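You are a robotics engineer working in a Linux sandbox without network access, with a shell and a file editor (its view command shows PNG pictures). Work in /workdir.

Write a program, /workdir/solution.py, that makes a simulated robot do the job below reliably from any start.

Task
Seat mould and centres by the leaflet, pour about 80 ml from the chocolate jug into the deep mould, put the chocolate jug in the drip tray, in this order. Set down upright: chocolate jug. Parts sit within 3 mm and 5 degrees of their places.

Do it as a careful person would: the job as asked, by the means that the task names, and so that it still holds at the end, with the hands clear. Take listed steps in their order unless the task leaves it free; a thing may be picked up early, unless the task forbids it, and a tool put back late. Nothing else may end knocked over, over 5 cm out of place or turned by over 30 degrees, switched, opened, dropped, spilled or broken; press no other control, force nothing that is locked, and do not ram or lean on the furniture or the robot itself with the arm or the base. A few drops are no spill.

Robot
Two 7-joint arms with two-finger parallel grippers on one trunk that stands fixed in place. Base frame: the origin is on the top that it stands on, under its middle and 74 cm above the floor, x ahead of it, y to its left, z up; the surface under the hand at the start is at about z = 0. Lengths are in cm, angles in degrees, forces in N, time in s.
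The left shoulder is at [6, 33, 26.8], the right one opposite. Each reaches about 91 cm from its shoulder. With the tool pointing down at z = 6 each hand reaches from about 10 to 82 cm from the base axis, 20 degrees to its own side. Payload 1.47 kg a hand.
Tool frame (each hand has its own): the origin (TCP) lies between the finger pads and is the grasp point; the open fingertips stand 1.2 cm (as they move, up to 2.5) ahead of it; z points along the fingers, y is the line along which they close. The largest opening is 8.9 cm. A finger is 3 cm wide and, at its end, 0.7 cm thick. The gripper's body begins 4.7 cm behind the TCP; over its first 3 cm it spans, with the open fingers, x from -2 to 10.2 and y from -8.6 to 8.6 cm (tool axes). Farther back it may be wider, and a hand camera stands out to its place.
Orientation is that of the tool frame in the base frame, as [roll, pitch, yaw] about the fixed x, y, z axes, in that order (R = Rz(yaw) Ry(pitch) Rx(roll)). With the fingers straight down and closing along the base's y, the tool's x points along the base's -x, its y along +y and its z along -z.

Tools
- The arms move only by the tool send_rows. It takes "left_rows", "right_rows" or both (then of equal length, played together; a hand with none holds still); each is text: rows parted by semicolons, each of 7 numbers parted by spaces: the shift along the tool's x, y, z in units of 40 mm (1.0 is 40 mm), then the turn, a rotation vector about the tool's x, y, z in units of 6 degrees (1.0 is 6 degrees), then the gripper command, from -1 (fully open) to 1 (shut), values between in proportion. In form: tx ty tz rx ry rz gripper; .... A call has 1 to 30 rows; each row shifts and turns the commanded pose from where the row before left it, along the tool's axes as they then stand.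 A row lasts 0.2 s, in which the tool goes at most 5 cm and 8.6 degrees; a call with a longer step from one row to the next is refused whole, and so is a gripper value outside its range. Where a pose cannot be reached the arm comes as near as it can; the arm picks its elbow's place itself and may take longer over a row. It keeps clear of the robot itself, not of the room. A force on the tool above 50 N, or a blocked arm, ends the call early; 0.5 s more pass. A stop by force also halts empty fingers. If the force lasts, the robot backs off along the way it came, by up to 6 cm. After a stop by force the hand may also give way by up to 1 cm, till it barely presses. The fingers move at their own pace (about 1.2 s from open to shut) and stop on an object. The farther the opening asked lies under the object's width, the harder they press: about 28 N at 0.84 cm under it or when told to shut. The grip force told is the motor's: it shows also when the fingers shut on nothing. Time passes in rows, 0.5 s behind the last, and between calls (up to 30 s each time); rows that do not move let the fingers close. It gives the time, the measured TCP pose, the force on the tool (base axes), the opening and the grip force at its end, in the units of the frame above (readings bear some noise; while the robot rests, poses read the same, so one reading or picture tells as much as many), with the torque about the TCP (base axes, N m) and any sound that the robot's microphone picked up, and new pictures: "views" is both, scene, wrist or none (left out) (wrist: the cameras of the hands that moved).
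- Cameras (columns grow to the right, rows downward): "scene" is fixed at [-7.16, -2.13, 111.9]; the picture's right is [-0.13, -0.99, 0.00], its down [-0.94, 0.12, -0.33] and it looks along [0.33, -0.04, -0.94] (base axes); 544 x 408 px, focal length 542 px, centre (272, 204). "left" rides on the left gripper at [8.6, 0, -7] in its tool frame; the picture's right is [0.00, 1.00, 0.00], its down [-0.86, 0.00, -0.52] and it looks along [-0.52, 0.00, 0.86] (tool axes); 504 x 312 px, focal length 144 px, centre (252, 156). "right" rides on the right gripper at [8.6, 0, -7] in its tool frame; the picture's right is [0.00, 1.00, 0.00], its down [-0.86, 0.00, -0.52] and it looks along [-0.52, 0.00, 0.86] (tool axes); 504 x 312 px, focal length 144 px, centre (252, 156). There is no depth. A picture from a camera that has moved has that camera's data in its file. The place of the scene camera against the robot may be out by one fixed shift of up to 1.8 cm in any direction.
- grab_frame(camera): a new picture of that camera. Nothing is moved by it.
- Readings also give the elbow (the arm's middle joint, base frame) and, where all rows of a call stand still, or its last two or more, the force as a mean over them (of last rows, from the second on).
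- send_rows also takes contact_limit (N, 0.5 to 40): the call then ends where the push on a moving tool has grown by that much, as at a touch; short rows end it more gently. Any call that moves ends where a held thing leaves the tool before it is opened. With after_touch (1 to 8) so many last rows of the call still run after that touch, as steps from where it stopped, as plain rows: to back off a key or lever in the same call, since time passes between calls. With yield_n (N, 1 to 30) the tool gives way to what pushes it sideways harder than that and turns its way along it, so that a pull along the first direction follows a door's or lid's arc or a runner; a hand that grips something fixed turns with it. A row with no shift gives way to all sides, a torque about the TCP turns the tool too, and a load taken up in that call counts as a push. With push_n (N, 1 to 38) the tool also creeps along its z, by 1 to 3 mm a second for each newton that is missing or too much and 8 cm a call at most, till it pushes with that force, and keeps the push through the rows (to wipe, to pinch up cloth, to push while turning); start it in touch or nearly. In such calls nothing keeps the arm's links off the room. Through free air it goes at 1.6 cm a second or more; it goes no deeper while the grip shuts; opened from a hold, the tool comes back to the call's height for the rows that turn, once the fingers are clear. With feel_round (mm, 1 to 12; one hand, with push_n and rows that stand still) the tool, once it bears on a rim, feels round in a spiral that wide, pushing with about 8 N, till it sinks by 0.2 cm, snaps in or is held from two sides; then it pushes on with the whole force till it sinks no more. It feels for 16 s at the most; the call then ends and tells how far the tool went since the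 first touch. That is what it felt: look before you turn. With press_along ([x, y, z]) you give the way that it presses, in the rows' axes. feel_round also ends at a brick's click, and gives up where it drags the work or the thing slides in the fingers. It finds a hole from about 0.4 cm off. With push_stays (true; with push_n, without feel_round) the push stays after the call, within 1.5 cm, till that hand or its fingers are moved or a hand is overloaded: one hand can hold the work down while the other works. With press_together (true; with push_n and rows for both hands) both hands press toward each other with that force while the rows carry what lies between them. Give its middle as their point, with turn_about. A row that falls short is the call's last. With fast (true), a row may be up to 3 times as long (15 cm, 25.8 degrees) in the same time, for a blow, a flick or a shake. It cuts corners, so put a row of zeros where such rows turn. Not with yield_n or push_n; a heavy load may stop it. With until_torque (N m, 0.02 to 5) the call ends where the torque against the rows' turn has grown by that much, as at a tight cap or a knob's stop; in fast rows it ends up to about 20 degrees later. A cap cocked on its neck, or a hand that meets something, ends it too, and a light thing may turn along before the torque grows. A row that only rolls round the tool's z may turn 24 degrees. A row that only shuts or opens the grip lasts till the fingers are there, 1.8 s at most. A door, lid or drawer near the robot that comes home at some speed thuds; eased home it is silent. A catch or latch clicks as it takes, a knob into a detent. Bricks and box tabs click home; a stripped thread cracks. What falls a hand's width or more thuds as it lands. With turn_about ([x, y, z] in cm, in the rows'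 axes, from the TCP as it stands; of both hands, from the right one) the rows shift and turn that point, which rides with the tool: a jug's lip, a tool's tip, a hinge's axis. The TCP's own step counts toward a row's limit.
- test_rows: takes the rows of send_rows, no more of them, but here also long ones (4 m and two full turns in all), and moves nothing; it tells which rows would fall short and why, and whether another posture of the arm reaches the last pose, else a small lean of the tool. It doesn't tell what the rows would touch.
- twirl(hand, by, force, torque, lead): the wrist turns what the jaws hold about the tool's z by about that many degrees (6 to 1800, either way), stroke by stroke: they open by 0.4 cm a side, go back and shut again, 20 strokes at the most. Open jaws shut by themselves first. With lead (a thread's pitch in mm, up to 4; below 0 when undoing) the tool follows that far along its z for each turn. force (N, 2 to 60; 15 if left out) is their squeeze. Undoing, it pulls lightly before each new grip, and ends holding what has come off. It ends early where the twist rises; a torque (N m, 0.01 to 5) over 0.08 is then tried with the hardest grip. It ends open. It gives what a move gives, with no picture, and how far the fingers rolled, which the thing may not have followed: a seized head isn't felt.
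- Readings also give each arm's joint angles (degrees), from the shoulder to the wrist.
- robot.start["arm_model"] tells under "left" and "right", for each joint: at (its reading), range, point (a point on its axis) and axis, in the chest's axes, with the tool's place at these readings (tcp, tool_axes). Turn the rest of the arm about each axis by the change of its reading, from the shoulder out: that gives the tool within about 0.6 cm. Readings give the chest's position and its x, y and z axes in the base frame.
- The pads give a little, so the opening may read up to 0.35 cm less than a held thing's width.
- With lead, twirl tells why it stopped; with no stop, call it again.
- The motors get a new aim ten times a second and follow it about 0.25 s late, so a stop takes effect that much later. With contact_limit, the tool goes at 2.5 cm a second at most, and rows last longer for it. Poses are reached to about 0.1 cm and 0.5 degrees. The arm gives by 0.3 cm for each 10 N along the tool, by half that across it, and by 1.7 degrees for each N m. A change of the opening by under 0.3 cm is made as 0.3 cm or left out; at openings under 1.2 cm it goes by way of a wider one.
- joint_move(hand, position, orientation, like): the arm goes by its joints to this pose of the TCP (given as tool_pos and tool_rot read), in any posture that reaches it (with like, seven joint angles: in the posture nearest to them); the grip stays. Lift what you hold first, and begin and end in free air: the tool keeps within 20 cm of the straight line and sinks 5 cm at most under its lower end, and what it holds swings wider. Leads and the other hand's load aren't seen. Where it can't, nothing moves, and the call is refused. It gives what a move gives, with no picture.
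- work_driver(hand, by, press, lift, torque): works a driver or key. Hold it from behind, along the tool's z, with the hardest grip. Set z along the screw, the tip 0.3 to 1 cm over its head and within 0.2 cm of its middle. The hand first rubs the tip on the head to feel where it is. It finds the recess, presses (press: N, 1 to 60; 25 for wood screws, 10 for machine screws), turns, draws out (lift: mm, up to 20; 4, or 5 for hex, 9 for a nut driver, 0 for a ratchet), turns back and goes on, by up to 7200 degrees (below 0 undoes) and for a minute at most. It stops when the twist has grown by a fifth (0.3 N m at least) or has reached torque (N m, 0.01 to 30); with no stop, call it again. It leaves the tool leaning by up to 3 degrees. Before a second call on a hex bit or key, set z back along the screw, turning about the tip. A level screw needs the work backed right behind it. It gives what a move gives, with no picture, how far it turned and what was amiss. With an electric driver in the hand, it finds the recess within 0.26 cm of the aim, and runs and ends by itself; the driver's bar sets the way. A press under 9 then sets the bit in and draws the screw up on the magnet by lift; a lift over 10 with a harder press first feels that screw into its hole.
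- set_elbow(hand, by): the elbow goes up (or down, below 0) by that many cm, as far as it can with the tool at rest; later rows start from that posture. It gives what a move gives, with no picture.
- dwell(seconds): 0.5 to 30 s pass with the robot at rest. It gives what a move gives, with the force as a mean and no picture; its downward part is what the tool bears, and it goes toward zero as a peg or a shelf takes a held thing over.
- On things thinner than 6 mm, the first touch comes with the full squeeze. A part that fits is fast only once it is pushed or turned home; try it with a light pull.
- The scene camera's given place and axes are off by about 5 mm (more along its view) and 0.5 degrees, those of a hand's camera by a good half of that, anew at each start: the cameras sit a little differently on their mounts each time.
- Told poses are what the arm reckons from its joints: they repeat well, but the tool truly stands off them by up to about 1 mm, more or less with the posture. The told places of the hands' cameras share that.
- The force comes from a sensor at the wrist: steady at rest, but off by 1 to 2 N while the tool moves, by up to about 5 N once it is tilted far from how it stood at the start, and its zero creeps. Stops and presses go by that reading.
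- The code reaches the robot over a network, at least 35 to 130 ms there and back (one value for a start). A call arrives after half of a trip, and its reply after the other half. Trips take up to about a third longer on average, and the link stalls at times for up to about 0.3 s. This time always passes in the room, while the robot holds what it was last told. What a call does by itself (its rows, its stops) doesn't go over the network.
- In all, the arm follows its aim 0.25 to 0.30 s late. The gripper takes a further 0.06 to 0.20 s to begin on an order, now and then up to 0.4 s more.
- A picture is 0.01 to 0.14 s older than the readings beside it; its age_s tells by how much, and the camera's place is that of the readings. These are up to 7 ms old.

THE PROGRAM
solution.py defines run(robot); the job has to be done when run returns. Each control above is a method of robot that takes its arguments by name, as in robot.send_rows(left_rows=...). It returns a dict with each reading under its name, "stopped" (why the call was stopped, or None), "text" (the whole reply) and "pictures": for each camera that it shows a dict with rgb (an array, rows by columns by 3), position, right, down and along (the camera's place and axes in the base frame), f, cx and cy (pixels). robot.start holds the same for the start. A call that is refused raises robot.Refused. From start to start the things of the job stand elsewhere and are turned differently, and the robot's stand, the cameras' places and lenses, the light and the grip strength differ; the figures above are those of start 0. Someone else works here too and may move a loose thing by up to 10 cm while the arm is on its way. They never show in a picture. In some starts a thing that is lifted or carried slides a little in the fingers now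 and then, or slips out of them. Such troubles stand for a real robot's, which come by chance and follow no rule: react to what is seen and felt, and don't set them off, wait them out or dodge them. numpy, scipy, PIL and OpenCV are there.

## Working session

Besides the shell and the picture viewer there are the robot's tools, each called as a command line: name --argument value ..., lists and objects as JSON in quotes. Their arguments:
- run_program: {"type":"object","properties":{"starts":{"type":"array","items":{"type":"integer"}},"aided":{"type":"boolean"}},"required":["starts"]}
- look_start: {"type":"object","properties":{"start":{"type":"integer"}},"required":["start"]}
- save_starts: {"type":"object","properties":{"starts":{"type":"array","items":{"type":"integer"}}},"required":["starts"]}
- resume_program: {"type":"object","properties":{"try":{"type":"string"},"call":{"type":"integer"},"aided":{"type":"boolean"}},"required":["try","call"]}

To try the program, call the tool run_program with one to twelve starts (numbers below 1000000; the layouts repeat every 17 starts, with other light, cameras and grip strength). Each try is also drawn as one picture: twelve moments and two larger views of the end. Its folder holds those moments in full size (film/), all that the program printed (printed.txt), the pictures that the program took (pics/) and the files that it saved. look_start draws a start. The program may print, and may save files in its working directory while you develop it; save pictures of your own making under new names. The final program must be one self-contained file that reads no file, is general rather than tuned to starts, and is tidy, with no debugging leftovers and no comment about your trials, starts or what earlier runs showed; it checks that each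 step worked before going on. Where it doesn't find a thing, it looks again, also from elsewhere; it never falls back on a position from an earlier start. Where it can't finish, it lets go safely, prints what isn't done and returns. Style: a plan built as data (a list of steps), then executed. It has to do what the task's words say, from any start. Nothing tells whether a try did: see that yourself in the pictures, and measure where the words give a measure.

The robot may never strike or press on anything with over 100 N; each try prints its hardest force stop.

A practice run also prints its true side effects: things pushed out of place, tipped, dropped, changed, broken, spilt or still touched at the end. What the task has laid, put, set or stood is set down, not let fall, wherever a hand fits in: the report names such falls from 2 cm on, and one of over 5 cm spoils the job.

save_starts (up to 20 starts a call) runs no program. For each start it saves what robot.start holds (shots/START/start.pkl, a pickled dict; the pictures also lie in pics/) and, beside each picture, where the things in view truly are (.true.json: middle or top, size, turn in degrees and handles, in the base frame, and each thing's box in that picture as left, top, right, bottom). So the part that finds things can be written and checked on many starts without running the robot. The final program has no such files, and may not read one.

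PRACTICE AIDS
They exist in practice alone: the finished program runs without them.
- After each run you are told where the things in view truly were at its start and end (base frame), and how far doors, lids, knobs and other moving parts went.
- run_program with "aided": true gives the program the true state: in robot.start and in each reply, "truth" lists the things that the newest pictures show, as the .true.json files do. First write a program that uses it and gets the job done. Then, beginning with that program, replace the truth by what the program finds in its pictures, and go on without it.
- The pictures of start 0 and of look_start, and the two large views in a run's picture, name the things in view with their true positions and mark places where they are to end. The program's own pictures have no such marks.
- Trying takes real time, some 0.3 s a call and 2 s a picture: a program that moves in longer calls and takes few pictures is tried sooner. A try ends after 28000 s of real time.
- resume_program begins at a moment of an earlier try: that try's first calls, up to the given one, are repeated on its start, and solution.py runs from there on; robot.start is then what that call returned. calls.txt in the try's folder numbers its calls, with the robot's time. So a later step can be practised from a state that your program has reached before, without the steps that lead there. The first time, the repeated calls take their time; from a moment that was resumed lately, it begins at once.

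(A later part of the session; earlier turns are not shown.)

```bash
cd /workdir && cat src/50_bench.py src/55_handling.py src/60_mould.py
```

```text
# ---------------------------------------------------------------- what is on the table

OVERLOOKS = ((48, 33, 0, 10), (46, 12, -15, -12), (62, 14, -10, 30))  # x, y, heading and pitch of the left hand
SEATED = Frame.level(CARRIER.high * Z, 0)  # the mould, in the carrier's axes


def seat(cavity):
    """Where the middle of a centre belongs, in the mould's axes."""
    pocket = CAVITIES[cavity]
    return np.array([pocket.x, pocket.y, pocket.low - CENTRE.low])


class Bench(Rig):
    """The robot with all that it has found and done."""

    def __init__(self, robot):
        super().__init__(robot)
        self.recipe, self.views = [], []
        self.seated, self.mould_in_doubt = {}, False
        self.first_fill = None

    def __getitem__(self, name):
        return next(thing for thing in self.things if thing.name == name)

    @property
    def centres(self):
        return [thing for thing in self.things if thing.name in LOOKS]

    def screens(self, thing):
        """The things that may hide part of a thing."""
        return [other for other in self.things if other is not thing and other.name in ("mould", "jug", *LOOKS)
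                and other.distance(thing.frame.pos) < thing.radius + 5]

    def floor(self, points):
        """The height of what a centre would stand on."""
        heights = np.zeros(points.shape[:-1])
        for name, part in (("board", BOARD), ("carrier", CARRIER), ("mould", replace(MOULD, high=CAVITY.high))):
            frame = self[name].frame
            heights = np.where(flat_distance([part], frame.into(points)) < 0, frame.pos[2] + part.high, heights)
        in_cavity = flat_distance(CAVITIES.values(), self["mould"].frame.into(points)) < 0
        return heights - in_cavity * (CAVITY.high - CAVITY.low)

    def free_places(self, near, clearance, but=None):
        """Places on the bare table with so much room round them, the nearest first."""
        points = grid(range(12, 80, 3), range(-60, 61, 3), [0.0])
        points = points[np.minimum(self.inland(points) - 2, self.gaps(points + 0.5 * Z, (TABLE, but))) > clearance]
        return points[length(points - at_height(near, 0)).argsort()]

    # Looking for things

    def overview(self):
        views = []
        for arm in self.arms:
            for x, y, heading, pitch in OVERLOOKS:
                side = arm.model.side
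                with suppress(Blocked):
                    arm.go(Pose(np.array([x, side * y, arm.home.pos[2]]), side * heading, pitch))
                    views.append(arm.look())
        return views

    def lookouts(self, distance, near):
        """Views of one part of the table after another."""
        points = grid(range(14, 100, 22), range(-55, 56, 22), [0.0])
        points = points[self.table.distance(points) < 1]
        for point in points[length(points - near).argsort()]:
            with suppress(Blocked):
                yield self.observe(point, distance)

    def find(self, name, views):
        """Where on the table a thing is; while some views do not show it, more are taken from elsewhere."""
        views, lookouts = list(views), self.lookouts(42, self.table.frame.pos)
        while True:
            chart = Chart(views[-8:])
            frame = spot(name, chart, self.table.distance(chart.points) < 0.01)
            if frame:
                return frame
            views.append(next(lookouts, None))
            if views[-1] is None:
                raise Setback(f"the {name} is nowhere to be seen")

    def measure(self, thing, views, ways=LEVEL, reaches=(6, 3, 2)):
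        """Corrects a thing's frame from some views and returns whether they bear it out."""
        squashed = thing.name == "mould" and any(arm.held is thing for arm in self.arms)
        shape = SHAPES["held mould" if squashed else thing.name]
        found = best_of(fit(shape, thing.frame, views, ways, some, self.screens(thing)) for some in (reaches, (3, 2)))
        if found.support < LEAST_SUPPORT[thing.name] or found.count < 30:
            return False
        thing.frame = found.frame
        return True

    def check_place(self, name, view, ways=LEVEL, leeway=0.6, reaches=(6, 3, 2)):
        """Measures a thing again, which has to be about where it was."""
        thing = self[name]
        before = thing.frame
        if not self.measure(thing, [view], ways, reaches) or apart(thing.frame.pos, before.pos) > leeway:
            thing.frame = before
            raise Setback(f"the {name} is not where it was")

    def locate(self, name, distance=22.0):
        """Looks at a thing from above, wherever it has got to, measures it and returns the view."""
        thing = self[name]
        for farther in (0, 0, 12, None, 0):
            if farther is None:
                self.move(thing, self.find(name, self.overview()))
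                continue
            aim = at_height(thing.frame.pos, SIGNS[name].height)
            view = self.observe(aim, distance + farther)
            frame = spot(name, Chart.around([view], aim, 28, 0.4))
            if frame:
                self.move(thing, frame)
                ways = FREE if name == "mould" else LEVEL
                if apart(frame.pos, aim) < 4 and self.measure(thing, [view], ways, (8, 5, 3, 2)):
                    if name == "jug":
                        self.orient_jug(view)
                    return view
        raise Setback(f"the {name} cannot be made out")

    def orient_jug(self, view):
        """Measures the jug anew, on the table or in the tray, with its spout wherever that fits best."""
        jug = self["jug"]
        place = at_height(jug.frame.pos, TRAY_FLOOR * (self["tray"].distance(jug.frame.pos) < 0.5))
        place = fit(SHAPES["jug"], Frame.level(place, jug.frame.yaw), [view], SHIFTS[:2], (4, 2)).frame.pos
        jug.frame = best_of(fit(SHAPES["jug"], Frame.level(place, yaw), [view], LEVEL, (3, 2))
                            for yaw in range(0, 360, 12)).frame

    @staticmethod
    def move(thing, frame):
        """Notes a rough new place; all but the jug look the same when turned half round."""
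        yaw = thing.frame.yaw + wrap(frame.yaw - thing.frame.yaw, 360 if thing.name == "jug" else 180)
        thing.frame = Frame.level(at_height(frame.pos, thing.frame.pos[2]), yaw)

    # Keeping count of the centres

    def notice_centres(self, chart):
        """Adds the centres that a chart newly shows, forgets loose ones that it lacks, and returns its blobs."""
        allowed = self.table.distance(chart.points) < 0.01
        for thing in self.things + self.fixtures:
            if thing.name not in (*LOOKS, "board", "carrier", "tray", "mould"):
                allowed &= thing.distance(chart.points + 2 * Z) > (3.0 if thing.name == "jug" else 0.6)
        blobs = list(chart.centres(allowed))
        unseen = chart.points[np.isnan(chart.layer(green, 2.0))]
        for centre in self.centres:
            place = at_height(centre.frame.pos, 0)
            in_view = (length(place - chart.points.mean((0, 1))) < 0.3 * chart.step * len(chart.points)
                       and length(unseen - place).min(initial=9) > 1.5)
            there = any(kind == centre.name and apart(blob, place) < 2.0 for kind, blob in blobs)
            if in_view and not there and centre not in self.seated.values():
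                self.things.remove(centre)
        for kind, blob in blobs:
            if all(apart(blob, centre.frame.pos) > 2.2 + 0.6 * (kind == centre.name) for centre in self.centres):
                self.things.append(Thing(kind, Frame.level(at_height(blob, self.floor(blob) + 1), 0), (CENTRE,)))
        return blobs

    def loose_centre(self, kind):
        """The unseated centre of a kind that is nearest to the mould; if none is known, the table is searched."""
        mould = self["mould"].frame.pos
        lookouts = self.lookouts(26, mould)
        while True:
            loose = [centre for centre in self.centres if centre.name == kind and centre not in self.seated.values()]
            if loose:
                return min(loose, key=lambda centre: apart(centre.frame.pos, mould))
            view = next(lookouts, None)
            if view is None:
                raise Setback(f"no {kind} centre is left to be seen")
            self.notice_centres(Chart.around([view], view.frame.pos, 20, 0.3))

    def refit(self, centre, views):
        """Fits a centre again at the height and in the attitude that it is thought to have."""
        shape = SHAPES["standing centre" if centre.frame.tilt < 3 else "centre"]
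        return fit(shape, centre.frame, views, sliding(centre.frame), (4, 2.5, 2), self.screens(centre))

    def study(self, centre):
        """Finds out exactly where and how a centre stands or lies, and returns the views that show it."""
        blobs = []
        with suppress(Blocked):
            view = self.observe(centre.frame.pos, 17)
            blobs = [blob for kind, blob in self.notice_centres(Chart.around([view], centre.frame.pos, 14, 0.25))
                     if kind == centre.name and apart(blob, centre.frame.pos) < 2.0]
        if not blobs:
            self.things = [thing for thing in self.things if thing is not centre]
            raise Setback(f"the {centre.name} centre is not to be seen where it was")
        blob = min(blobs, key=lambda blob: apart(blob, centre.frame.pos))
        centre.frame = Frame.level(at_height(blob, self.floor(blob) + 1), 0)
        standing = self.refit(centre, [view])
        reach = 0.9 if self["mould"].distance(blob) < 2 else 2.0
        floors = self.floor(standing.frame.pos + reach * toward(np.arange(0, 360, 30)))
        lying = best_of(fit(SHAPES["centre"], frame, [view], ROLLING, (3, 2)) for frame in lying_at(centre.frame.pos))
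        if standing.support > max(0.7, lying.support + 0.1) and np.ptp(floors) < 0.1:
            centre.frame = standing.frame
            return [view]

        views = [view]
        for turned in (0, 90):
            along = bearing(lying.frame.rot[:, 2]) + turned
            heading = self.active.azimuth(blob) + wrap(along - self.active.azimuth(blob), 180)
            with suppress(Blocked):
                views.append(self.observe(centre.frame.pos, 16, heading, 45))
        best = best_of(fit(SHAPES["centre"], frame, views, ROUND, (4, 3, 2, 2), self.screens(centre))
                       for frame in (standing.frame, *lying_at(lying.frame.pos)))
        if best.support < 0.55:
            raise Setback(f"the {centre.name} centre cannot be made out")
        place, axis = best.frame.pos, best.frame.rot[:, 2] * np.sign(best.frame.rot[2, 2])
        lean, rest = np.degrees(np.arccos(axis[2])), self.floor(place) + 1
        if abs(place[2] - rest) < 0.4 and lean < 10:
            centre.frame = Frame.level(at_height(place, rest), 0)
            centre.frame = self.refit(centre, views).frame
        elif abs(place[2] - rest) < 0.4 and lean > 78:
            centre.frame = leaning(at_height(place, rest), bearing(axis), 90)
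        else:
            centre.frame = leaning(place, bearing(axis), lean)
        return views


def leaning(place, heading, lean):
    return Frame(place, turn(Z, heading) @ turn(Y, lean))


def lying_at(place):
    return [leaning(place, heading, 90) for heading in range(0, 180, 30)]


def survey(bench):
    """Finds the table, a wall by it and everything on it."""
    views = [arm.look() for arm in bench.arms]
    for arm in bench.arms:
        arm.go_home()
    views += bench.overview()
    chart = Chart(views)
    bench.table = chart.table()
    bench.fixtures = [thing for thing in bench.fixtures if thing.name != "wall"] + list(chart.walls(bench.table))
    bench.things = []
    for name in SIGNS:
        bench.things.append(Thing(name, bench.find(name, views), PARTS[name]))
    bench["leaflet"].frame @= SHEET_LEAN
    mould = bench["mould"]
    bench.things.append(Thing("rest", mould.frame, (MOULD_REST,)))
    mould.frame @= Frame.level(MOULD_REST.high * Z, 0)
    bench.notice_centres(Chart(views, step=0.4))
    bench.views = views


def calibrate_camera(bench, arm):
    """Learns how a camera sits on its hand by looking at the carrier from three sides."""
    carrier = bench["carrier"]
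    views = [bench.observe(carrier.frame.pos, distance, arm.azimuth(carrier.frame.pos) + twist, pitch, [arm])
             for twist, distance, pitch in ((-90, 25, 10), (0, 21, 25), (90, 25, 10))]
    bench.move(carrier, bench.find("carrier", views))
    found = calibrate(SHAPES["carrier"], carrier.frame, views)
    if found.support < 0.85:
        arm.camera.error = np.zeros(6)
        raise Setback("the carrier's outline is not clear")
    carrier.frame = found.frame
    bench.views += views


def study_leaflet(bench):
    sheet, views = bench["leaflet"].frame, []
    bench.measure(bench["board"], bench.views)
    for aim, distance, turned in (((6, 17, 0), 30, 0), ((8, 21, 0), 24, 20), ((0, 10, 0), 26, -20)):
        views.append(bench.observe(sheet.out(aim), distance, sheet.yaw + 90 + turned, 55))
        for some in (views[-1:], views):
            with suppress(Setback):
                bench.recipe = read_leaflet(some, sheet)
                return
    bench["leaflet"].frame = bench.find("leaflet", bench.overview()) @ SHEET_LEAN
    raise Setback("the leaflet cannot be read")
# ---------------------------------------------------------------- handling any thing

CARRYING_HEIGHT = 4.2  # of a load's underside: just clear of the centres
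JUG_CARRYING_HEIGHT = 2.6  # just clear of the tray, so that the jug goes round the mould
OPENINGS = {"mould": 5.6, "jug": FULL_OPENING, **dict.fromkeys(LOOKS, 3.4)}


def underside(thing, frame):
    return min(frame.out(part.skin(0.4))[:, 2].min() for part in thing.parts)


def holding_at(frame, hold):
    """The pose in which a hand with some hold has its load at a frame."""
    return Pose.of(frame @ hold.inverse())


def aloft(arm, pose):
    """The pose straight above another in which the load is at carrying height."""
    height = JUG_CARRYING_HEIGHT if arm.has_jug else CARRYING_HEIGHT
    return pose.raised(max(height - underside(arm.held, pose.frame @ arm.hold), 1.5))


def check_grip(arm):
    if not arm.is_gripping():
        raise Setback(f"the {arm.held.name} is not in the {arm.hand} hand")


def lift(arm):
    arm.line(aloft(arm, arm.pose), GENTLE)
    check_grip(arm)


def bring(arm, pose):
    """Takes the load to carrying height above a pose."""
    arm.go(aloft(arm, pose), [pose], STEADY if arm.held.name in LOOKS else GENTLE)
    check_grip(arm)


def lower(arm, pose, force=4.0, leeway=0.8):
    """Lowers the load until it is borne, which has to be at about that pose."""
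    light, height = arm.held.name in LOOKS, pose.frame.out(arm.hold.pos)[2]
    touched = arm.feel(pose.raised(-0.03 if light else -0.6), force)
    if arm.has_jug:
        arm.measure_jug()
    if arm.held.frame.pos[2] > height + leeway or not (touched or light):
        raise Setback(f"the {arm.held.name} did not come to rest where it should")


def set_down(arm, pose):
    bring(arm, pose)
    lower(arm, pose, leeway=0.5 if arm.has_jug else 0.8)
    arm.let_go(OPENINGS[arm.held.name])
    arm.withdraw()


def resting_poses(bench, arm, thing, hold, pitch, clearance, twists):
    """A few poses in which a hand could set a thing down on a handy free place, the nearest first."""
    places = [place for place in bench.free_places(thing.frame.pos, clearance, thing)
              if 32 < apart(place, arm.model.shoulder) < 62]
    poses = (pose_with(hold.pos, place, arm.azimuth(place) + twist, pitch)
             for place, twist in itertools.product(places[:90:3], twists))
    poses = (pose.raised(-underside(thing, pose.frame @ hold)) for pose in poses)
    opening = OPENINGS[thing.name]
    return list(itertools.islice((pose for pose in poses if arm.room([pose.frame], opening, (thing, TABLE)) > TRAVEL_ROOM
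                                  and arm.toil(pose, opening, (thing,)) < 2.8), 16))


def handiest(arm, poses):
    """The first of some poses to which the load can be carried without going high."""
    low = (pose for ceiling in (12, 16) for pose in poses if arm.row_way(aloft(arm, pose), [pose], ceiling))
    return next(low, poses[0])


def put_back(bench, arm):
    """Sets the load down where it came from; the jug rather right where it is, or else on a free place near by."""
    thing, poses = arm.held, []
    if arm.has_jug:
        arm.measure_jug()
        below = holding_at(Frame.level(at_height(thing.frame.pos, 0), thing.frame.yaw), arm.hold)
        if arm.room([below.frame], touching=(TABLE,)) > 1.2 and arm.toil(below, FULL_OPENING, (thing,), 0.3) < np.inf:
            poses.append(below)
        poses += resting_poses(bench, arm, thing, arm.hold, below.pitch, 7.5, (arm.twist(below), 0))
    arm.withdraw()
    set_down(arm, handiest(arm, [*poses, holding_at(arm.origin, arm.hold)]))


def recover(bench):
    """After a setback: puts what is still held back where it came from and frees the hands."""
    for arm in bench.arms:
        thing = arm.held
        for _ in range(3):
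            if arm.held and arm.is_gripping():
                with suppress(Setback):
                    put_back(bench, arm)
        if arm.held and arm.is_gripping():
            with suppress(Setback):
                arm.feel(arm.pose.raised(-underside(thing, thing.frame) - 0.3), 3.0)
        with suppress(Setback):
            if arm.held:
                arm.let_go(OPENINGS[thing.name])
                rest = bench.floor(thing.frame.pos) + 1 if thing.name in LOOKS else 0.0
                thing.frame = Frame.level(at_height(thing.frame.pos, rest), thing.frame.yaw)
            arm.withdraw()
# ---------------------------------------------------------------- the mould


def mould_grip(mould, turned, pitch):
    """Astride the two long dividers, just short of the middle, with the fingertips on the cavities' floor."""
    heading, slant = mould.yaw + turned, np.radians(pitch)
    height = CAVITY.low + 0.55 * np.cos(slant) + FINGER_WIDTH / 2 * np.sin(slant)
    place = mould.out(height * Z - 2.15 * toward(turned))
    return pose_with((0, 0, fingertip(OPENINGS["mould"]) - 0.55), place, heading, pitch)


def mould_seat(bench, turned):
    return bench["carrier"].frame @ SEATED @ Frame.level(np.zeros(3), turned)


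def mould_is_seated(bench, view):
    mould = bench["mould"]
    if not bench.measure(bench["carrier"], [view]):
        return False
    off = mould_seat(bench, 0).inverse() @ mould.frame
    if apart(off.pos, (0, 0)) > 0.22 or abs(off.pos[2]) > 0.35 or abs(wrap(off.yaw, 180)) > 2 or off.tilt > 2:
        return False
    mould.frame = Frame.level(at_height(mould.frame.pos, CARRIER.high), mould.frame.yaw)
    return True


def mould_ways(bench):
    mould = bench["mould"]
    touching = (mould, bench["carrier"], bench["rest"], TABLE)
    for arm, turned, pitch in itertools.product(bench.arms, (0, 180), (0, 10, 20)):
        grip = mould_grip(mould.frame, turned, pitch)
        toil = arm.toil(grip, OPENINGS["mould"], touching) + pitch / 12
        for seat_turned in (0, 180) if toil < np.inf else ():
            goal = mould_grip(mould_seat(bench, seat_turned), turned, pitch)
            twisting = abs(arm.twist(goal) - arm.twist(grip)) / 100
            yield toil + arm.toil(goal, OPENINGS["mould"], touching) + twisting, arm, grip, turned, seat_turned


def measure_hold(bench, arm):
    """Looks how the mould sits in the hand."""
    if not bench.measure(arm.held, [arm.look()], FREE, (14, 8, 5, 3, 2)):
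        raise Setback("the mould does not sit in the hand as it should")
    arm.take(arm.held)


def seat_mould(bench):
    mould = bench["mould"]
    if mould_is_seated(bench, bench.locate("mould")):
        return
    bench.locate("carrier", 26)
    way = bench.choose(mould_ways(bench))
    if not way:
        raise Setback("the mould is out of reach")
    arm, grip, turned, seat_turned = way
    arm.grip(OPENINGS["mould"])
    arm.go(grip.raised(HOVER + 1), [grip])
    bench.check_place("mould", arm.look())
    grip = mould_grip(mould.frame, turned, grip.pitch)
    if not arm.feel(grip.raised(-0.5), 3.0, 2.4) or arm.frame.pos[2] > grip.pos[2] + 0.5:
        raise Setback("the fingers did not find the cavities' floor")
    arm.rise(0.22, CREEP)
    arm.grip(0.0)
    arm.take(mould)
    lift(arm)
    measure_hold(bench, arm)

    seat_frame = mould_seat(bench, seat_turned)
    bring(arm, holding_at(seat_frame, arm.hold))
    measure_hold(bench, arm)
    lower(arm, holding_at(seat_frame, arm.hold), 7.0, 1.1)
    arm.let_go(OPENINGS["mould"])
    arm.rise(HOVER, GENTLE)
    if not mould_is_seated(bench, bench.locate("mould")):
        raise Setback("the mould does not sit squarely on the carrier")
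```

```bash
cd /workdir && cat src/62_centres.py src/90_plan.py; cat dev/log.py; cat dev/rep.sh dev/jugplan.py /tmp/jp.sh
```

```text
# ---------------------------------------------------------------- the centres

PINCHES = {"marshmallow": 1.97, "marzipan": 1.93, "biscuit": 1.92}  # openings that hold a centre and leave no dent
RELEASE = 2.7  # an opening that just frees a centre
TIPS = fingertip(2.0)
HELD_STANDING = np.array([0.0, 0.0, TIPS + 0.3])  # held by its top, so that the fingers stay above the dividers
SEAT_TOLERANCE = 0.16


def seat_miss(bench, centre, cavity):
    """How far a centre is from its place; infinite unless it stands."""
    miss = length(bench["mould"].frame.into(centre.frame.pos) - seat(cavity))
    return miss if centre.frame.tilt < 3 else np.inf


def deliveries(bench, centre, cavity):
    """Ways of taking a standing centre straight to its cavity."""
    mould = bench["mould"]
    for arm in bench.arms:
        goals = []
        for turned in (90, 270, 0, 180):
            goal = pose_with(HELD_STANDING, mould.frame.out(seat(cavity)), mould.frame.yaw + turned)
            toil = arm.toil(goal, RELEASE, (centre, mould, bench["carrier"])) + 2.0 * (turned % 180 == 0)
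            goals.append((toil, arm.twist(goal), turned))
        for turned in range(0, 360, 15) if min(goals)[0] < np.inf else ():
            grip = pose_with(HELD_STANDING, centre.frame.pos, mould.frame.yaw + turned)
            onward, seat_turned = min((toil + abs(twist - arm.twist(grip)) / 200, way) for toil, twist, way in goals)
            toil = arm.toil(grip, RELEASE, (centre,))
            yield toil + onward + 0.4 * (arm is not bench.active), arm, grip, seat_turned


def pinch(bench, arm, centre):
    """Closes the fingers on a centre no farther than it takes to hold it."""
    for opening in np.arange(PINCHES[centre.name], 1.66, -0.05):
        arm.grip(opening)
        bench.dwell(0.5)
        if arm.squeeze() > 0.42:
            middle = arm.frame.out(arm.frame.into(centre.frame.pos) * (1, 0, 1))
            centre.frame = replace(centre.frame, pos=middle)
            arm.take(centre)
            return
        arm.grip(RELEASE)
    raise Setback(f"the {centre.name} centre is not between the fingers")


def pick_centre(bench, arm, centre, grip):
    """Grips a centre, looking before and after, and lifts it."""
    wide = OPENINGS[centre.name]
    arm.grip(wide if arm.room(frames_of([grip, grip.raised(1.5)]), wide, (centre,)) > 0.3 else RELEASE)
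    arm.go(grip.raised(HOVER), [grip])
    found = bench.refit(centre, [arm.look()])
    shift = found.frame.pos - centre.frame.pos
    if found.support < 0.5 or length(shift) > 0.5:
        raise Setback(f"the {centre.name} centre is no longer where it was")
    centre.frame = found.frame
    if arm.feel(grip.moved(shift), 3.0):
        raise Setback(f"a finger met something by the {centre.name} centre")
    see_centre_in_hand(bench, arm, centre)
    pinch(bench, arm, centre)
    lift(arm)


def see_centre_in_hand(bench, arm, centre):
    """Checks that a centre is between the fingers where it is thought to be, and returns the view."""
    view = arm.look()
    found = bench.refit(centre, [view])
    if found.support < 0.25 or abs((found.frame.pos - centre.frame.pos) @ arm.frame.rot[:, 0]) > 0.35:
        raise Setback(f"the {centre.name} centre is not where it should be between the fingers")
    return view


def deliver(bench, centre, cavity, arm, grip, turned):
    """Sets a standing centre into its cavity and measures where it stands there."""
    mould = bench["mould"]

    def goal():
        return pose_with(arm.hold.pos, mould.frame.out(seat(cavity)), mould.frame.yaw + turned)

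    pick_centre(bench, arm, centre, grip)
    bring(arm, goal())
    check_mould(bench, see_centre_in_hand(bench, arm, centre))
    if arm.feel(goal().raised(0.35), 3.0, 1.2):
        raise Setback(f"the {centre.name} centre met something above its cavity")
    arm.settle(goal().raised(0.35))
    lower(arm, goal(), 3.0)
    arm.let_go(RELEASE)
    arm.rise(HOVER, GENTLE)
    view = arm.look()
    check_mould(bench, view)
    centre.frame = Frame.level(at_height(centre.frame.pos, mould.frame.out(seat(cavity))[2]), 0)
    found = bench.refit(centre, [view])
    if found.support < 0.55:
        raise Setback(f"the {centre.name} centre does not stand in its cavity")
    centre.frame = found.frame


def check_mould(bench, view):
    bench.mould_in_doubt = True
    bench.check_place("mould", view, reaches=(4, 2))
    bench.mould_in_doubt = False


def restaging_grips(centre):
    """Grips (cost, pose, pitch) after which a centre, set down at that pitch, stands or else lies as before."""
    axis, lean = centre.frame.rot[:, 2], centre.frame.tilt

    def grip(heading, pitch, depth, slide=0.0):
        return pose_with((slide, 0, TIPS - depth), centre.frame.pos, heading, pitch)

    if lean < 60:
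        for heading in range(0, 360, 15) if lean < 3 else (bearing(axis), bearing(axis) + 180):
            righting = np.degrees(np.arctan2(axis @ toward(heading), axis[2]))
            for pitch, depth in itertools.product((0, -12, 12, -24, 24, 36), (0.2, -0.3)):
                yield abs(pitch) / 30 - depth, grip(heading, pitch, depth), np.clip(pitch + righting, -20, 60)
    if lean >= 60:
        for heading in (bearing(axis), bearing(axis) + 180):
            rise = wrap(np.degrees(np.arctan2(axis[2], axis @ toward(heading))), 180)
            for pitch, depth in ((-10, 0.55), (-10, 0.35), (0, 0.55)):
                upright = pitch + 90 - rise
                if upright < 92:
                    yield upright / 90 - depth, grip(heading, pitch, depth, -0.6), min(upright, 66)
    if lean >= 3:
        for turned, pitch, depth in itertools.product(range(0, 360, 90), (0, -15, 15), (0.5, 0.0, -0.35)):
            if turned % 180 or depth > 0 or lean < 60:
                yield 5 + abs(pitch) / 20 - depth, grip(bearing(axis) + turned, pitch, depth), pitch


def restage(bench, centre):
    """Moves a centre that cannot be delivered as it is to a free place, and stands it up if the grip allows."""
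    ways = [(cost + arm.toil(grip, RELEASE, (centre,)), arm, grip, pitch)
            for cost, grip, pitch in restaging_grips(centre) for arm in bench.arms]
    for _ in range(12):
        way = bench.choose(ways)
        if not way:
            break
        arm, grip, pitch = way
        hold = grip.frame.inverse() @ centre.frame
        goals = resting_poses(bench, arm, centre, hold, pitch, 4.5, (0, 25, -25))
        if goals:
            pick_centre(bench, arm, centre, grip)
            set_down(arm, handiest(arm, goals))
            return
        ways = [way for way in ways if way[1] is not arm or way[3] != pitch]
    raise Setback(f"the {centre.name} centre cannot be gripped where it is")


def seat_centre(bench, kind, cavity):
    if bench.mould_in_doubt:
        refind_mould(bench)
    centre = bench.loose_centre(kind)
    bench.study(centre)
    for _ in range(6):
        way = centre.frame.tilt < 3 and bench.choose(deliveries(bench, centre, cavity))
        if way:
            deliver(bench, centre, cavity, *way)
        else:
            restage(bench, centre)
            bench.study(centre)
        if seat_miss(bench, centre, cavity) < SEAT_TOLERANCE:
            bench.seated[cavity] = centre
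            return
    raise Setback(f"the {kind} centre does not come to stand in its place")


def refind_mould(bench):
    """Finds the mould anew, with the centres that are in it."""
    mould = bench["mould"]
    view = bench.locate("mould")
    if not (mould_is_seated(bench, view) or mould_is_seated(bench, bench.locate("carrier", 26))):
        seat_mould(bench)
    for cavity, centre in bench.seated.items():
        centre.frame = Frame.level(mould.frame.out(seat(cavity)), 0)
    bench.mould_in_doubt = False


def check_centres(bench):
    """Looks at the filled mould from two sides and seats again any centre that has left its place."""
    refind_mould(bench)
    mould = bench["mould"]
    views = [bench.observe(mould.frame.pos + 2 * Z, 18, mould.frame.yaw + turned, 25) for turned in (90, 270)]
    if not bench.measure(mould, views):
        raise Setback("the mould cannot be made out")
    astray = []
    for cavity, kind in bench.recipe:
        centre = bench.seated.get(cavity)
        found = centre and bench.refit(centre, views)
        if found and found.support > 0.5:
            centre.frame = found.frame
        if not found or found.support <= 0.5 or seat_miss(bench, centre, cavity) > SEAT_TOLERANCE + 0.07:
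            astray.append((cavity, kind))
    for cavity, kind in astray:
        bench.seated.pop(cavity, None)
        seat_centre(bench, kind, cavity)
    if astray:
        raise Setback("some centres had to be seated again")
# ---------------------------------------------------------------- the plan

AMOUNT = 80.0


@dataclass(frozen=True)
class Step:
    text: str
    action: object
    arguments: tuple = ()
    attempts: int = 4


def clear_hands(bench):
    for arm in bench.arms:
        arm.withdraw()
        arm.go_home()


def preparation(bench):
    return [Step("find the things on the table", survey),
            *(Step(f"check the {arm.hand} camera", calibrate_camera, (arm,)) for arm in bench.arms),
            Step("read the leaflet", study_leaflet)]


def job(bench):
    return [Step("seat the mould on the carrier", seat_mould, attempts=6),
            *(Step(f"seat a {kind} centre in row {cavity[0] + 1}, place {cavity[1] + 1}", seat_centre, (kind, cavity), 12)
              for cavity, kind in bench.recipe),
            Step("check that all centres are seated", check_centres),
            Step(f"pour {AMOUNT:.0f} ml into the mould", pour, (AMOUNT,), 10),
            Step("stand the jug in the drip tray", stand_jug_in_tray, attempts=10)]


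def carry_out(bench, step):
    """Tries a step, freeing the hands after each setback, and returns whether it worked."""
    for _ in range(step.attempts):
        try:
            step.action(bench, *step.arguments)
            return True
        except Setback as setback:
            print(f"{step.text}: {setback}")
            if isinstance(setback, Blocked):
                bench.rule_out_last_choice()
            recover(bench)
    return False


def execute(bench, plan):
    """Carries out steps in their order and returns those that are left undone."""
    return list(itertools.dropwhile(lambda step: carry_out(bench, step), plan))


def run(robot):
    bench = Bench(robot)
    undone = execute(bench, preparation(bench))
    undone = undone + job(bench) if undone else execute(bench, job(bench))
    undone += execute(bench, [Step("take the hands clear", clear_hands)])
    print("Not done: " + "; ".join(step.text for step in undone) if undone else "All done.")
# dev hook: logs calls, fits and truth; does not change behaviour
import pickle as _pk, time as _time, sys as _sys, traceback as _tb
_LOG=open('log.txt','w'); _S=[]; _B={}
np.set_printoptions(suppress=True,precision=2,linewidth=200)
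def _log(*a):
    b=_B.get('b'); print(f"{b.readings['t']:6.1f}" if b else '',*a,file=_LOG,flush=True)
_call=Rig.call
def _callw(self,control,**k):
    _B['b']=self; _B['n']=_B.get('n',0)+1
    try: r=_call(self,control,**k)
    except Setback as e: _log('  REFUSED',str(e)[:60],k.get('hand'),np.round(k.get('like',0)).tolist(),np.round(k.get('position',0),1)); raise
    if r.get('truth') is not None:
        old=_B.get('truth') or []; _B['truth']=r['truth']; P=lambda t:np.array(t.get('centre',t.get('top')))
        for t in r['truth']:
            o=min([u for u in old if u['name']==t['name']],key=lambda u:length(P(u)-P(t)),default=None); h=[a.held for a in self.arms if a.held]
            if o and len(old)==len(r['truth']) and (length(P(o)-P(t))>0.45 or abs(o.get('tilt',0)-t.get('tilt',0))>6) and not (h and h[0].name in t['name'] and length(h[0].frame.pos-P(t))<(0.45 if h[0].name in LOOKS else 5.5)): _log('    TRUTH',t['name'],P(o),o.get('tilt'),'->',P(t),t.get('tilt'))
    if control!='grab_frame':
        h=k.get('hand') or ('left' if 'left_rows' in k else 'right' if 'right_rows' in k else self.active.hand); a=self.arms[h=='right']; p=a.pose
        _log(f"  #{_B['n']} {control[:5]} {h[0]} {p.pos} h{wrap(p.heading):.0f} p{p.pitch:.0f} q{a.posture.round().astype(int).tolist() if control=='joint_move' else ''} o{a.reading('opening')} g{a.reading('grasp_force')} F{a.reading('contact_force')}",(r.get('stopped') or '').replace('the force on the tool changed by as much as was asked','TOUCH').split(';')[0],r.get('sound') or '','<'.join(_sys._getframe(i).f_code.co_name for i in (3,4,5)) if control=='send_rows' else '')
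    return r
Rig.call=_callw
_look=Arm.look
def _lookw(self):
    v=_look(self); f=_sys._getframe(1); names=[]
    while f and len(names)<3: names.append(f.f_code.co_name); f=f.f_back
    v.index=len(_S)
    _S.append(dict(tag='<'.join(names),hand=self.hand,rgb=v.rgb,told=(v.told.pos,v.told.rot),focal=v.focal,middle=v.middle,tool=(v.tool.pos,v.tool.rot),opening=v.opening,truth=_B.get('truth'),error=self.camera.error.copy(),table=self.camera.table,things=[(t.name,t.frame.pos,t.frame.rot) for t in self.rig.things],walls=[(t.frame.pos,t.frame.rot) for t in self.rig.fixtures if t.name=='wall'],top=self.rig.table and (self.rig.table.frame.pos,self.rig.table.frame.rot,self.rig.table.parts[0].long,self.rig.table.parts[0].wide),q=self.posture))
    _log(f"  #{_B['n']} look {v.index} {_S[-1]['tag']}")
    return v
Arm.look=_lookw
def _true(name,pos):
    c=[t for t in _B.get('truth') or [] if name in t['name']]
    if not c: return ''
    t=min(c,key=lambda t:apart(t.get('centre',t.get('top')),pos)); p=np.array(t.get('centre',t.get('top')))
    return f"true {p} y{t['yaw']} t{t.get('tilt')} d{(pos-p)[:2]}"
_fit=fit
def fit(shape,frame,views,*a,**k):
    F=_fit(shape,frame,views,*a,**k); n=next((n for n,s in SHAPES.items() if s is shape),None); who=_sys._getframe(1).f_code.co_name
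    if n and who not in('<genexpr>','slid_jug'): _log(f"    fit {n} {[getattr(v,'index',-1) for v in views][-3:]} s{F.support:.2f}/{F.count} {F.frame.pos} y{F.frame.yaw:.1f} t{F.frame.tilt:.1f} moved{F.frame.pos-frame.pos}",_true(n.split()[-1],F.frame.pos))
    return F
def _wrap(name,after=None):
    f=globals()[name]
    def g(*a,**k):
        r=f(*a,**k); _log('   ',name,after(r,*a) if after else r); return r
    globals()[name]=g
_wrap('pinch',lambda r,b,a,c:f"{c.name} {a.asked} {a.reading('grasp_force')}"); _wrap('chocolate_level'); _wrap('gauge'); _wrap('seat_miss',lambda r,b,c,cav:f"{r:.2f} {b['mould'].frame.into(c.frame.pos)-seat(cav)}"); _wrap('mould_is_seated'); _wrap('tilt_keeping')
_meas=Bench.measure
def _measw(self,t,views,*a,**k):
    global best_of
    keep=best_of; got=[]; f0=t.frame
    def bo(fits): got.append(keep(fits)); return got[-1]
    best_of=bo
    try: r=_meas(self,t,views,*a,**k)
    finally: best_of=keep
    F=got[-1]; _log(f"    fit {t.name} {[getattr(v,'index',-1) for v in views][-3:]} s{F.support:.2f}/{F.count} {F.frame.pos} y{F.frame.yaw:.1f} t{F.frame.tilt:.1f} moved{F.frame.pos-f0.pos}",_true(t.name,F.frame.pos)); return r
Bench.measure=_measw
_oj=Bench.orient_jug
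def _ojw(self,v): _oj(self,v); f=self['jug'].frame; _log(f'    oriented {f.pos} {f.yaw:.0f}',_true('jug',f.pos))
Bench.orient_jug=_ojw
_sj=Arm.sight_jug
def _sjw(self):
    global slid_jug
    keep=slid_jug; got=[]
    def sj(*a): got.append(keep(*a)); return got[-1]
    slid_jug=sj; f0=self.held.frame
    try: return _sj(self)
    finally:
        slid_jug=keep
        if got: F=got[-1]; t=[t for t in _B.get('truth') or [] if 'jug' in t['name']]; _log(f"    sight s{F.support:.2f}/{F.count} {F.frame.pos} t{F.frame.tilt:.0f} moved{F.frame.pos-f0.pos}", t and f"true {np.array(t[0].get('centre',t[0].get('top')))} t{t[0].get('tilt')}")
Arm.sight_jug=_sjw
_study=Bench.study
def _studyw(self,c):
    r=_study(self,c); _log('    studied',c.name,c.frame.pos,f'tilt {c.frame.tilt:.0f} axis {bearing(c.frame.rot[:,2]):.0f}',_true(c.name,c.frame.pos),len(self.centres)); return r
Bench.study=_studyw
_co=carry_out
def carry_out(bench,step):
    _B['b']=bench; _log('STEP',step.text,f"(call {_B.get('n',0)})")
    if _B.get('stop') and _B['stop'] in step.text: return False
    return _co(bench,step)
_rec=recover
def recover(bench):
    _log('SETBACK',_sys.exc_info()[1]); _rec(bench)
_run=run
def run(robot):
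    t0=_time.time(); c0=_time.process_time()
    try: _run(robot)
    finally:
        _pk.dump({k:v for k,v in robot.start.items() if k!='pictures'},open('start.pkl','wb')); _pk.dump(_S,open('S.pkl','wb')); print(f"real {_time.time()-t0:.0f} cpu {_time.process_time()-c0:.0f} pics {len(_S)}")
#!/bin/bash
# short report of the runs with a number
for r in /workdir/runs/$1_*; do echo == $(basename $r); grep "SETBACK\|TRUTH\|REFUSED\|gauge [0-9N]\|tilt_keeping" $r/log.txt | awk '!($2=="TRUTH" && $1<60)' | cut -c1-150 | uniq -c -f1 | cut -c6- | head -${2:-25}; done
"""kinematic dry run of the jug part from the logged state before the pour"""
from rp import *
import time,re,sol
def dry(run,verbose=False):
    last=-1
    for l in open(glob.glob(f'/workdir/runs/{run}*')[0]+'/log.txt'):
        m=re.search(r'look (\d+)',l)
        if m: last=int(m[1])
        if 'oriented' in l: break
    b,a,s=world(run,last); r=b.robot; r.quiet=not verbose
    S=load(run); j=[t for t in S[last+1]['things'] if t[0]=='jug'][0]; b['jug'].frame=Frame(j[1],j[2])
    ev=[]; top=[0,0]
    oc=b.call
    def call(control,**k):
        o=oc(control,**k)
        for a in b.arms:
            if a.has_jug:
                top[0]=max(top[0],a.held.frame.pos[2]); top[1]+=control=='joint_move'
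        return o
    b.call=call
    b.locate=lambda n,d=22:None; b.check_place=lambda *a,**k:None; b.measure=lambda *a,**k:True
    Arm.look=lambda s:None; Arm.sight_jug=lambda s:s.held.frame; Arm.is_gripping=lambda s:True
    def feel(s,goal,limit,creep=1.8):
        s.line(goal.raised(0.6) if s.held else goal); return bool(s.held)
    Arm.feel=feel
    sol.check_mould=lambda *a:None; g=iter([97,15,15,15]); sol.gauge=lambda *a:next(g)
    gj=KEEP['grip_jug']
    def grip_jug(bench,arm,grip,turned,onward=()):
        gj(bench,arm,grip,turned,onward); ev.append(f"grip {arm.hand[0]} t{turned} p{grip.pitch} {'plain' if onward else '-'} q{arm.posture.round().astype(int).tolist()}")
    sol.grip_jug=grip_jug
    t=time.time(); j=b['jug'].frame
    try:
        pour(b,80); ev.append(f"poured h{wrap(b['jug'].frame.yaw):.0f} top{top[0]:.0f} j{top[1]}"); top[:]=0,0
        stand_jug_in_tray(b); ev.append(f"tray top{top[0]:.0f} j{top[1]}")
    except Setback as e: ev.append('SETBACK '+str(e))
    print(run,f'{time.time()-t:.0f}s',j.pos[:2].round(),round(j.yaw),' | '.join(ev),flush=True)
KEEP={'grip_jug':sol.grip_jug}
if __name__=='__main__':
    for run in sys.argv[1:]: dry(run,len(sys.argv)==2)
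cd /workdir; ./py dev/jugplan.py 029_start207 029_start208 029_start209 029_start210 029_start211 029_start212 029_start213 029_start214 > /tmp/a.txt 2>&1 &  ./py dev/jugplan.py 036_start204 036_start205 036_start206 036_start215 036_start216 036_start217 036_start218 036_start219 036_start220 > /tmp/b.txt 2>&1; wait; cat /tmp/a.txt /tmp/b.txt
```

```bash
cd /workdir && cat src/30_views.py src/32_finding.py
```

```text
# ---------------------------------------------------------------- pictures


class Camera:
    """What has been learnt of a hand camera: its mounting error and how it shows the table's colour."""

    def __init__(self):
        self.error = np.zeros(6)
        self.table = None


HAND_BODY = grid([-2.0, 2.1], [-7.0, 7.0], [-4.6, -8.0])


def hand_hulls(opening):
    """Convex pieces, in tool axes, that hide the scene from the hand's own camera."""
    tip, inner = fingertip(opening), opening / 2
    blade = grid([-1.5, 1.5], [inner, inner + 0.7], [tip, tip - 4.0])
    back = grid([-1.5, 1.5], [inner + 0.3, inner + 1.35], [tip - 1.9, tip - 5.5])
    link = np.concatenate([grid([-1.5, 1.8], [inner + 0.7, inner + 2.3], [tip - 4.0]),
                           grid([-1.5, 1.8], [min(inner + 0.7, 1.5 + inner / 2), 7.0 + inner / 2], [-6.0])])
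    return [piece * (1, side, 1) for piece in (blade, back, link) for side in (1, -1)] + [HAND_BODY]


class View:
    """A picture from a hand camera, with its colours told relative to the table's."""

    def __init__(self, picture, camera, tool, opening):
        axes = np.array([picture["right"], picture["down"], picture["along"]]).T
        self.told = Frame(np.array(picture["position"]), Rotation.from_matrix(axes).as_matrix())
        self.focal, self.middle = picture["f"], np.array([picture["cx"], picture["cy"]]) - 0.5
        self.camera, self.tool, self.opening = camera, tool, opening
        self.rgb, self.images = picture["rgb"], {}
        if camera.table is None:
            camera.table = self.table_colour()

    def table_colour(self):
        """The commonest strong colour on the plane in front of the robot."""
        pixels = self.project(grid(range(14, 56), range(-44, 45), [0.0]))
        colours = self.sample(self.rgb, pixels[self.shows(pixels)]) + 4
        strength = np.log(colours.max(1) / colours.min(1))
        return np.median(colours[abs(strength - np.percentile(strength, 75)) < 0.15], 0)

    @property
    def frame(self):
        return self.told.nudged(self.camera.error)

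    @property
    def colours(self):
        return ((self.rgb + 4.0) / self.camera.table).astype(np.float32)

    def filtered(self, cue):
        if cue not in self.images:
            self.images[cue] = cue(self.colours)
        return self.images[cue]

    def project(self, points, error=None):
        local = (self.frame if error is None else self.told.nudged(error)).into(points)
        return local[..., :2] / np.maximum(local[..., 2:], 0.05) * self.focal + self.middle

    def cover(self, hulls, margin=2):
        """A mask of the pixels that some convex pieces take up."""
        mask = np.zeros(self.rgb.shape[:2], np.uint8)
        for hull in hulls:
            cv2.fillConvexPoly(mask, cv2.convexHull(self.project(hull).round().astype(np.int32)), 1)
        return cv2.dilate(mask, np.ones((2 * margin + 1,) * 2, np.uint8)) > 0

    @cached_property
    def unhidden(self):
        return ~self.cover([self.tool.out(hull) for hull in hand_hulls(self.opening)])

    def past_fingers(self):
        """The view for a thing between the fingers, which they cannot hide."""
        view = copy(self)
        view.unhidden = ~self.cover([self.tool.out(HAND_BODY)])
        return view

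    @staticmethod
    def sample(image, pixels):
        spots = [pixels[..., 1], pixels[..., 0]]
        if image.ndim == 2:
            return map_coordinates(image, spots, float, 1)
        return np.stack([map_coordinates(image[..., k], spots, float, 1) for k in range(image.shape[2])], -1)

    def shows(self, pixels):
        return self.sample(self.unhidden.view(np.uint8), pixels) > 0.99
# ---------------------------------------------------------------- finding things

WHITE_HUE = np.array([-0.46, -0.70])


def ramp(value, zero, one):
    return np.clip((value - zero) / (one - zero), 0, 1)


def paleness(colours):
    """0 for the table's hue and 1 for white, whatever the shade."""
    logs = np.log(np.maximum(colours, 0.02))
    return (logs[..., :2] - logs[..., 1:]) @ WHITE_HUE / (WHITE_HUE @ WHITE_HUE)


def tint(colours):
    """0 for the table, for white and for any blend of the two; above that toward green, below toward pink."""
    return 1 - colours @ (0.735, 0.0, 0.265) / colours[..., 1]


def not_table(colours):
    return ramp(paleness(colours), 0.25, 0.55)


def pale(colours):
    return ramp(paleness(colours), 0.4, 0.7) * ramp(colours[..., 1], 0.45, 0.75)


def dark(colours):
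    return np.maximum(ramp(paleness(colours), 0.12, 0.3) * ramp(colours[..., 1], 0.8, 0.55),
                      ramp(colours[..., 1], 0.4, 0.25))


def pink(colours):
    colours = smoothed(colours)
    return ramp(tint(colours), -0.07, -0.14) * ramp(paleness(colours), 0.3, 0.5) * ramp(colours[..., 0], 0.25, 0.4)


def green(colours):
    colours = smoothed(colours)
    return ramp(tint(colours), 0.14, 0.22) * ramp(colours[..., 1], 0.25, 0.4)


def tan(colours):
    colours = smoothed(colours)
    return (np.interp(tint(colours), [0.015, 0.05, 0.14, 0.2], [0, 1, 1, 0]) * ramp(colours[..., 1], 0.35, 0.55)
            * np.interp(paleness(colours), [0.1, 0.25, 0.65, 0.85], [0, 1, 1, 0]))


def smoothed(image):
    return cv2.GaussianBlur(image, (0, 0), 0.7)


LOOKS = {"marzipan": green, "marshmallow": pink, "biscuit": tan}


class Chart:
    """A plan view of a rectangle of the table, or of another plane, made from pictures."""

    def __init__(self, views, low=(-12, -72), high=(108, 72), step=0.5, plane=ORIGIN):
        self.views, self.step, self.plane = views, step, plane
        self.points = np.stack(np.meshgrid(*(np.arange(a, b, step) for a, b in zip(low, high)), [0.0],
                                           indexing="ij"), -1)[:, :, 0]

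    @staticmethod
    def around(views, point, reach, step):
        return Chart(views, point[:2] - reach, point[:2] + reach, step)

    def layer(self, looks, height):
        """How well the plane at a height has some looks: the median over the views, nan where none shows it."""
        layers = []
        for view in self.views:
            pixels = view.project(self.plane.out(self.points + height * Z)).astype(np.float32)
            image = np.where(view.unhidden, view.filtered(looks), np.nan).astype(np.float32)
            layers.append(cv2.remap(image, pixels, None, cv2.INTER_LINEAR, borderValue=np.nan))
        ordered = np.sort(layers, 0)
        count = np.isfinite(ordered).sum(0)[None]
        return sum(np.take_along_axis(ordered, i, 0)[0] for i in (np.maximum(count - 1, 0) // 2, count // 2)) / 2

    def table(self):
        """The table, as far as the chart goes."""
        plain = cv2.erode((self.layer(not_table, 0.0) < 0.3).astype(np.uint8), np.ones((5, 5), np.uint8))
        patches = cv2.findContours(plain, cv2.RETR_EXTERNAL, cv2.CHAIN_APPROX_SIMPLE)[0]
        largest = max(map(cv2.contourArea, patches))
        columns, rows = np.concatenate([p for p in patches if cv2.contourArea(p) > largest / 4])[:, 0].T
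        middle, size, yaw = cv2.minAreaRect(self.points[rows, columns, :2].astype(np.float32))
        return Thing("table", Frame.level([*middle, 0], yaw), (Prism(*np.add(size, 4 * self.step), -1.0, 0.0),))

    def walls(self, table):
        """A wall behind each edge of the table beyond which no floor shows."""
        layer, top = self.layer(pale, 0.0), table.parts[0]
        for side, half in enumerate([top.long / 2, top.wide / 2] * 2):
            wall = Thing("wall", table.frame @ Frame.level((half + 1.2) * toward(90 * side), 90 * side), (WALL,))
            out, along, _ = np.moveaxis(wall.frame.into(self.points), -1, 0)
            strip = layer[(out > 1) & (out < 10) & (abs(along) < 35) & np.isfinite(layer)]
            if len(strip) > 200 and strip.mean() > 0.85 and toward(wall.frame.yaw)[0] > -0.5:
                yield wall

    def match(self, layer, stencil, reach, yaws, allowed=True):
        """The level frame at which a stencil (weights over points in its own axes) fits a layer best, and how well."""
        span = np.arange(-round(reach / self.step), round(reach / self.step) + 1) * self.step
        points = grid(span, span, [0.0]).reshape(len(span), len(span), 3)
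        filled = np.nan_to_num(layer, nan=0.4).astype(np.float32)
        best = -np.inf, None
        for yaw in yaws:
            scores = cv2.filter2D(filled, -1, stencil(points @ turn(Z, yaw)), borderType=cv2.BORDER_REPLICATE)
            scores = np.where(allowed, scores, -np.inf)
            spot = np.unravel_index(scores.argmax(), scores.shape)
            if scores[spot] > best[0]:
                best = scores[spot], Frame.level(self.points[spot], yaw)
        return best[1], best[0]

    def centres(self, allowed=True, height=2.0):
        """The kind and the place of every blob that could be a centre, the clearest of each kind first."""
        free = np.broadcast_to(allowed, self.points.shape[:2])
        for kind, looks in LOOKS.items():
            layer = np.nan_to_num(self.layer(looks, height)).astype(np.float32)
            peaks = cv2.GaussianBlur(layer, (0, 0), 0.7 / self.step)
            while (peaks * free).max() > 0.35:
                place = self.points.reshape(-1, 3)[(peaks * free).argmax()]
                reach = length(self.points - place)
                if layer[(reach > 2.0) & (reach < 3.0)].mean() < 0.35:
                    yield kind, np.average(self.points, (0, 1), layer * (reach < 1.7)) + height * Z
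                free = free & (reach > 2.1 + 0.8 * (layer > 0.3))


def share(mask):
    return mask / max(mask.sum(), 1)


def flat_distance(parts, points):
    return np.min([replace(part, low=-99.0, high=99.0).distance(points) for part in parts], 0)


def patch_stencil(*parts, rim=1.5):
    """Counts a shape, above all its edge, for and the ring round it against."""
    def stencil(points):
        gap = flat_distance(parts, points)
        inside = (share(gap < -0.2) + share((gap < -0.2) & (gap > -rim))) / 2
        return inside - share((gap > 0.3) & (gap < rim + 0.3))
    return stencil


def leaflet_stencil(points):
    """The foot of the sheet: something behind a line as long as it, bare table before it and at both ends."""
    u, v = abs(points[..., 0]) - SHEET.long / 2, points[..., 1]
    behind = (v > 0.2) & (v < 3.0)
    ends = share(behind & (u > 1.0) & (u < 4.0))
    return share(behind & (u < 0)) - 0.6 * share((u < 0) & (v < -0.2) & (v > -2.0)) - 0.4 * ends


@dataclass(frozen=True)
class Sign:
    """How a thing shows from above."""

    looks: object
    height: float
    stencil: object
    reach: float
    yaws: range
    least: float = 0.55


SIGNS = {
    "leaflet": Sign(not_table, 0.0, leaflet_stencil, 26, range(0, 360, 2), 0.7),
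    "carrier": Sign(pale, 0.5, patch_stencil(CARRIER), 18, range(0, 180, 3)),
    "board": Sign(pale, 0.8, patch_stencil(BOARD), 17, range(0, 180, 3)),
    "tray": Sign(pale, 1.0, patch_stencil(TRAY), 11, range(0, 180, 4)),
    "mould": Sign(dark, 3.0, patch_stencil(MOULD, MOULD_TABS), 15, range(0, 180, 3), 0.45),
    "jug": Sign(dark, 7.8, patch_stencil(JUG, JUG_HANDLE, rim=1.0), 8, range(0, 360, 8), 0.3),
}


def spot(name, chart, allowed=True):
    """The level frame at which a chart shows a thing, or None."""
    sign = SIGNS[name]
    frame, score = chart.match(chart.layer(sign.looks, sign.height), sign.stencil, sign.reach, sign.yaws, allowed)
    return frame if score > sign.least else None


def brightness(colours):
    return np.log(colours[..., 0] + colours[..., 1] + 0.1)


def redness(colours):
    return np.log((colours[..., 0] + 0.02) / (colours[..., 1] + 0.02))


def yellowness(colours):
    return np.log((colours[..., 1] + 0.02) / (colours[..., 2] + 0.02))


PRINTED_HUES = {"marshmallow": -13, "biscuit": 59, "marzipan": 110}  # bearings of (redness, yellowness) from the paper's


def read_leaflet(views, sheet):
    """The cavities with the kind of centre for each, in the order of the leaflet's steps."""
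    chart = Chart(views, (-SHEET.long / 2 - 3, 0), (SHEET.long / 2 + 3, SHEET.wide), 0.12, sheet)
    marks = [replace(cylinder(0.4, 0, 0), x=cavity.x * DRAWING_SCALE, y=cavity.y * DRAWING_SCALE)
             for cavity in CAVITIES.values()]

    def dots(points):
        gap = flat_distance(marks, points)
        return share(gap < 0) - share((gap > 0.4) & (gap < 0.7))

    drawing, contrast = chart.match(chart.layer(brightness, 0.0), dots, 6.5, range(-6, 7, 2))
    if contrast < 0.3:
        raise Setback("the leaflet's drawing does not show")
    colours = np.stack([chart.layer(cue, 0.0) for cue in (redness, yellowness)], -1)
    colours = np.nan_to_num(colours - np.nanmedian(colours, (0, 1))).astype(np.float32)

    def kind_at(place, size, leeway):
        near = length(drawing.into(chart.points) - (*place, 0)) < leeway
        colour = max(cv2.GaussianBlur(colours, (0, 0), size / 3 / chart.step)[near], key=length, default=np.zeros(2))
        for kind, hue in PRINTED_HUES.items():
            if length(colour) > 0.15 and abs(wrap(bearing(colour) - hue)) < 24:
                return kind
        raise Setback("the leaflet cannot be read from here")

    pattern = {cavity: kind_at((mark.x, mark.y), 0.7, 0.15) for cavity, mark in zip(CAVITIES, marks)}
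    order = [kind_at(place, 1.6, 1.2) for place in STEP_ICONS]
    if set(order) != set(pattern.values()):
        raise Setback("the leaflet's steps do not match its drawing")
    return sorted(pattern.items(), key=lambda item: order.index(item[1]))
```

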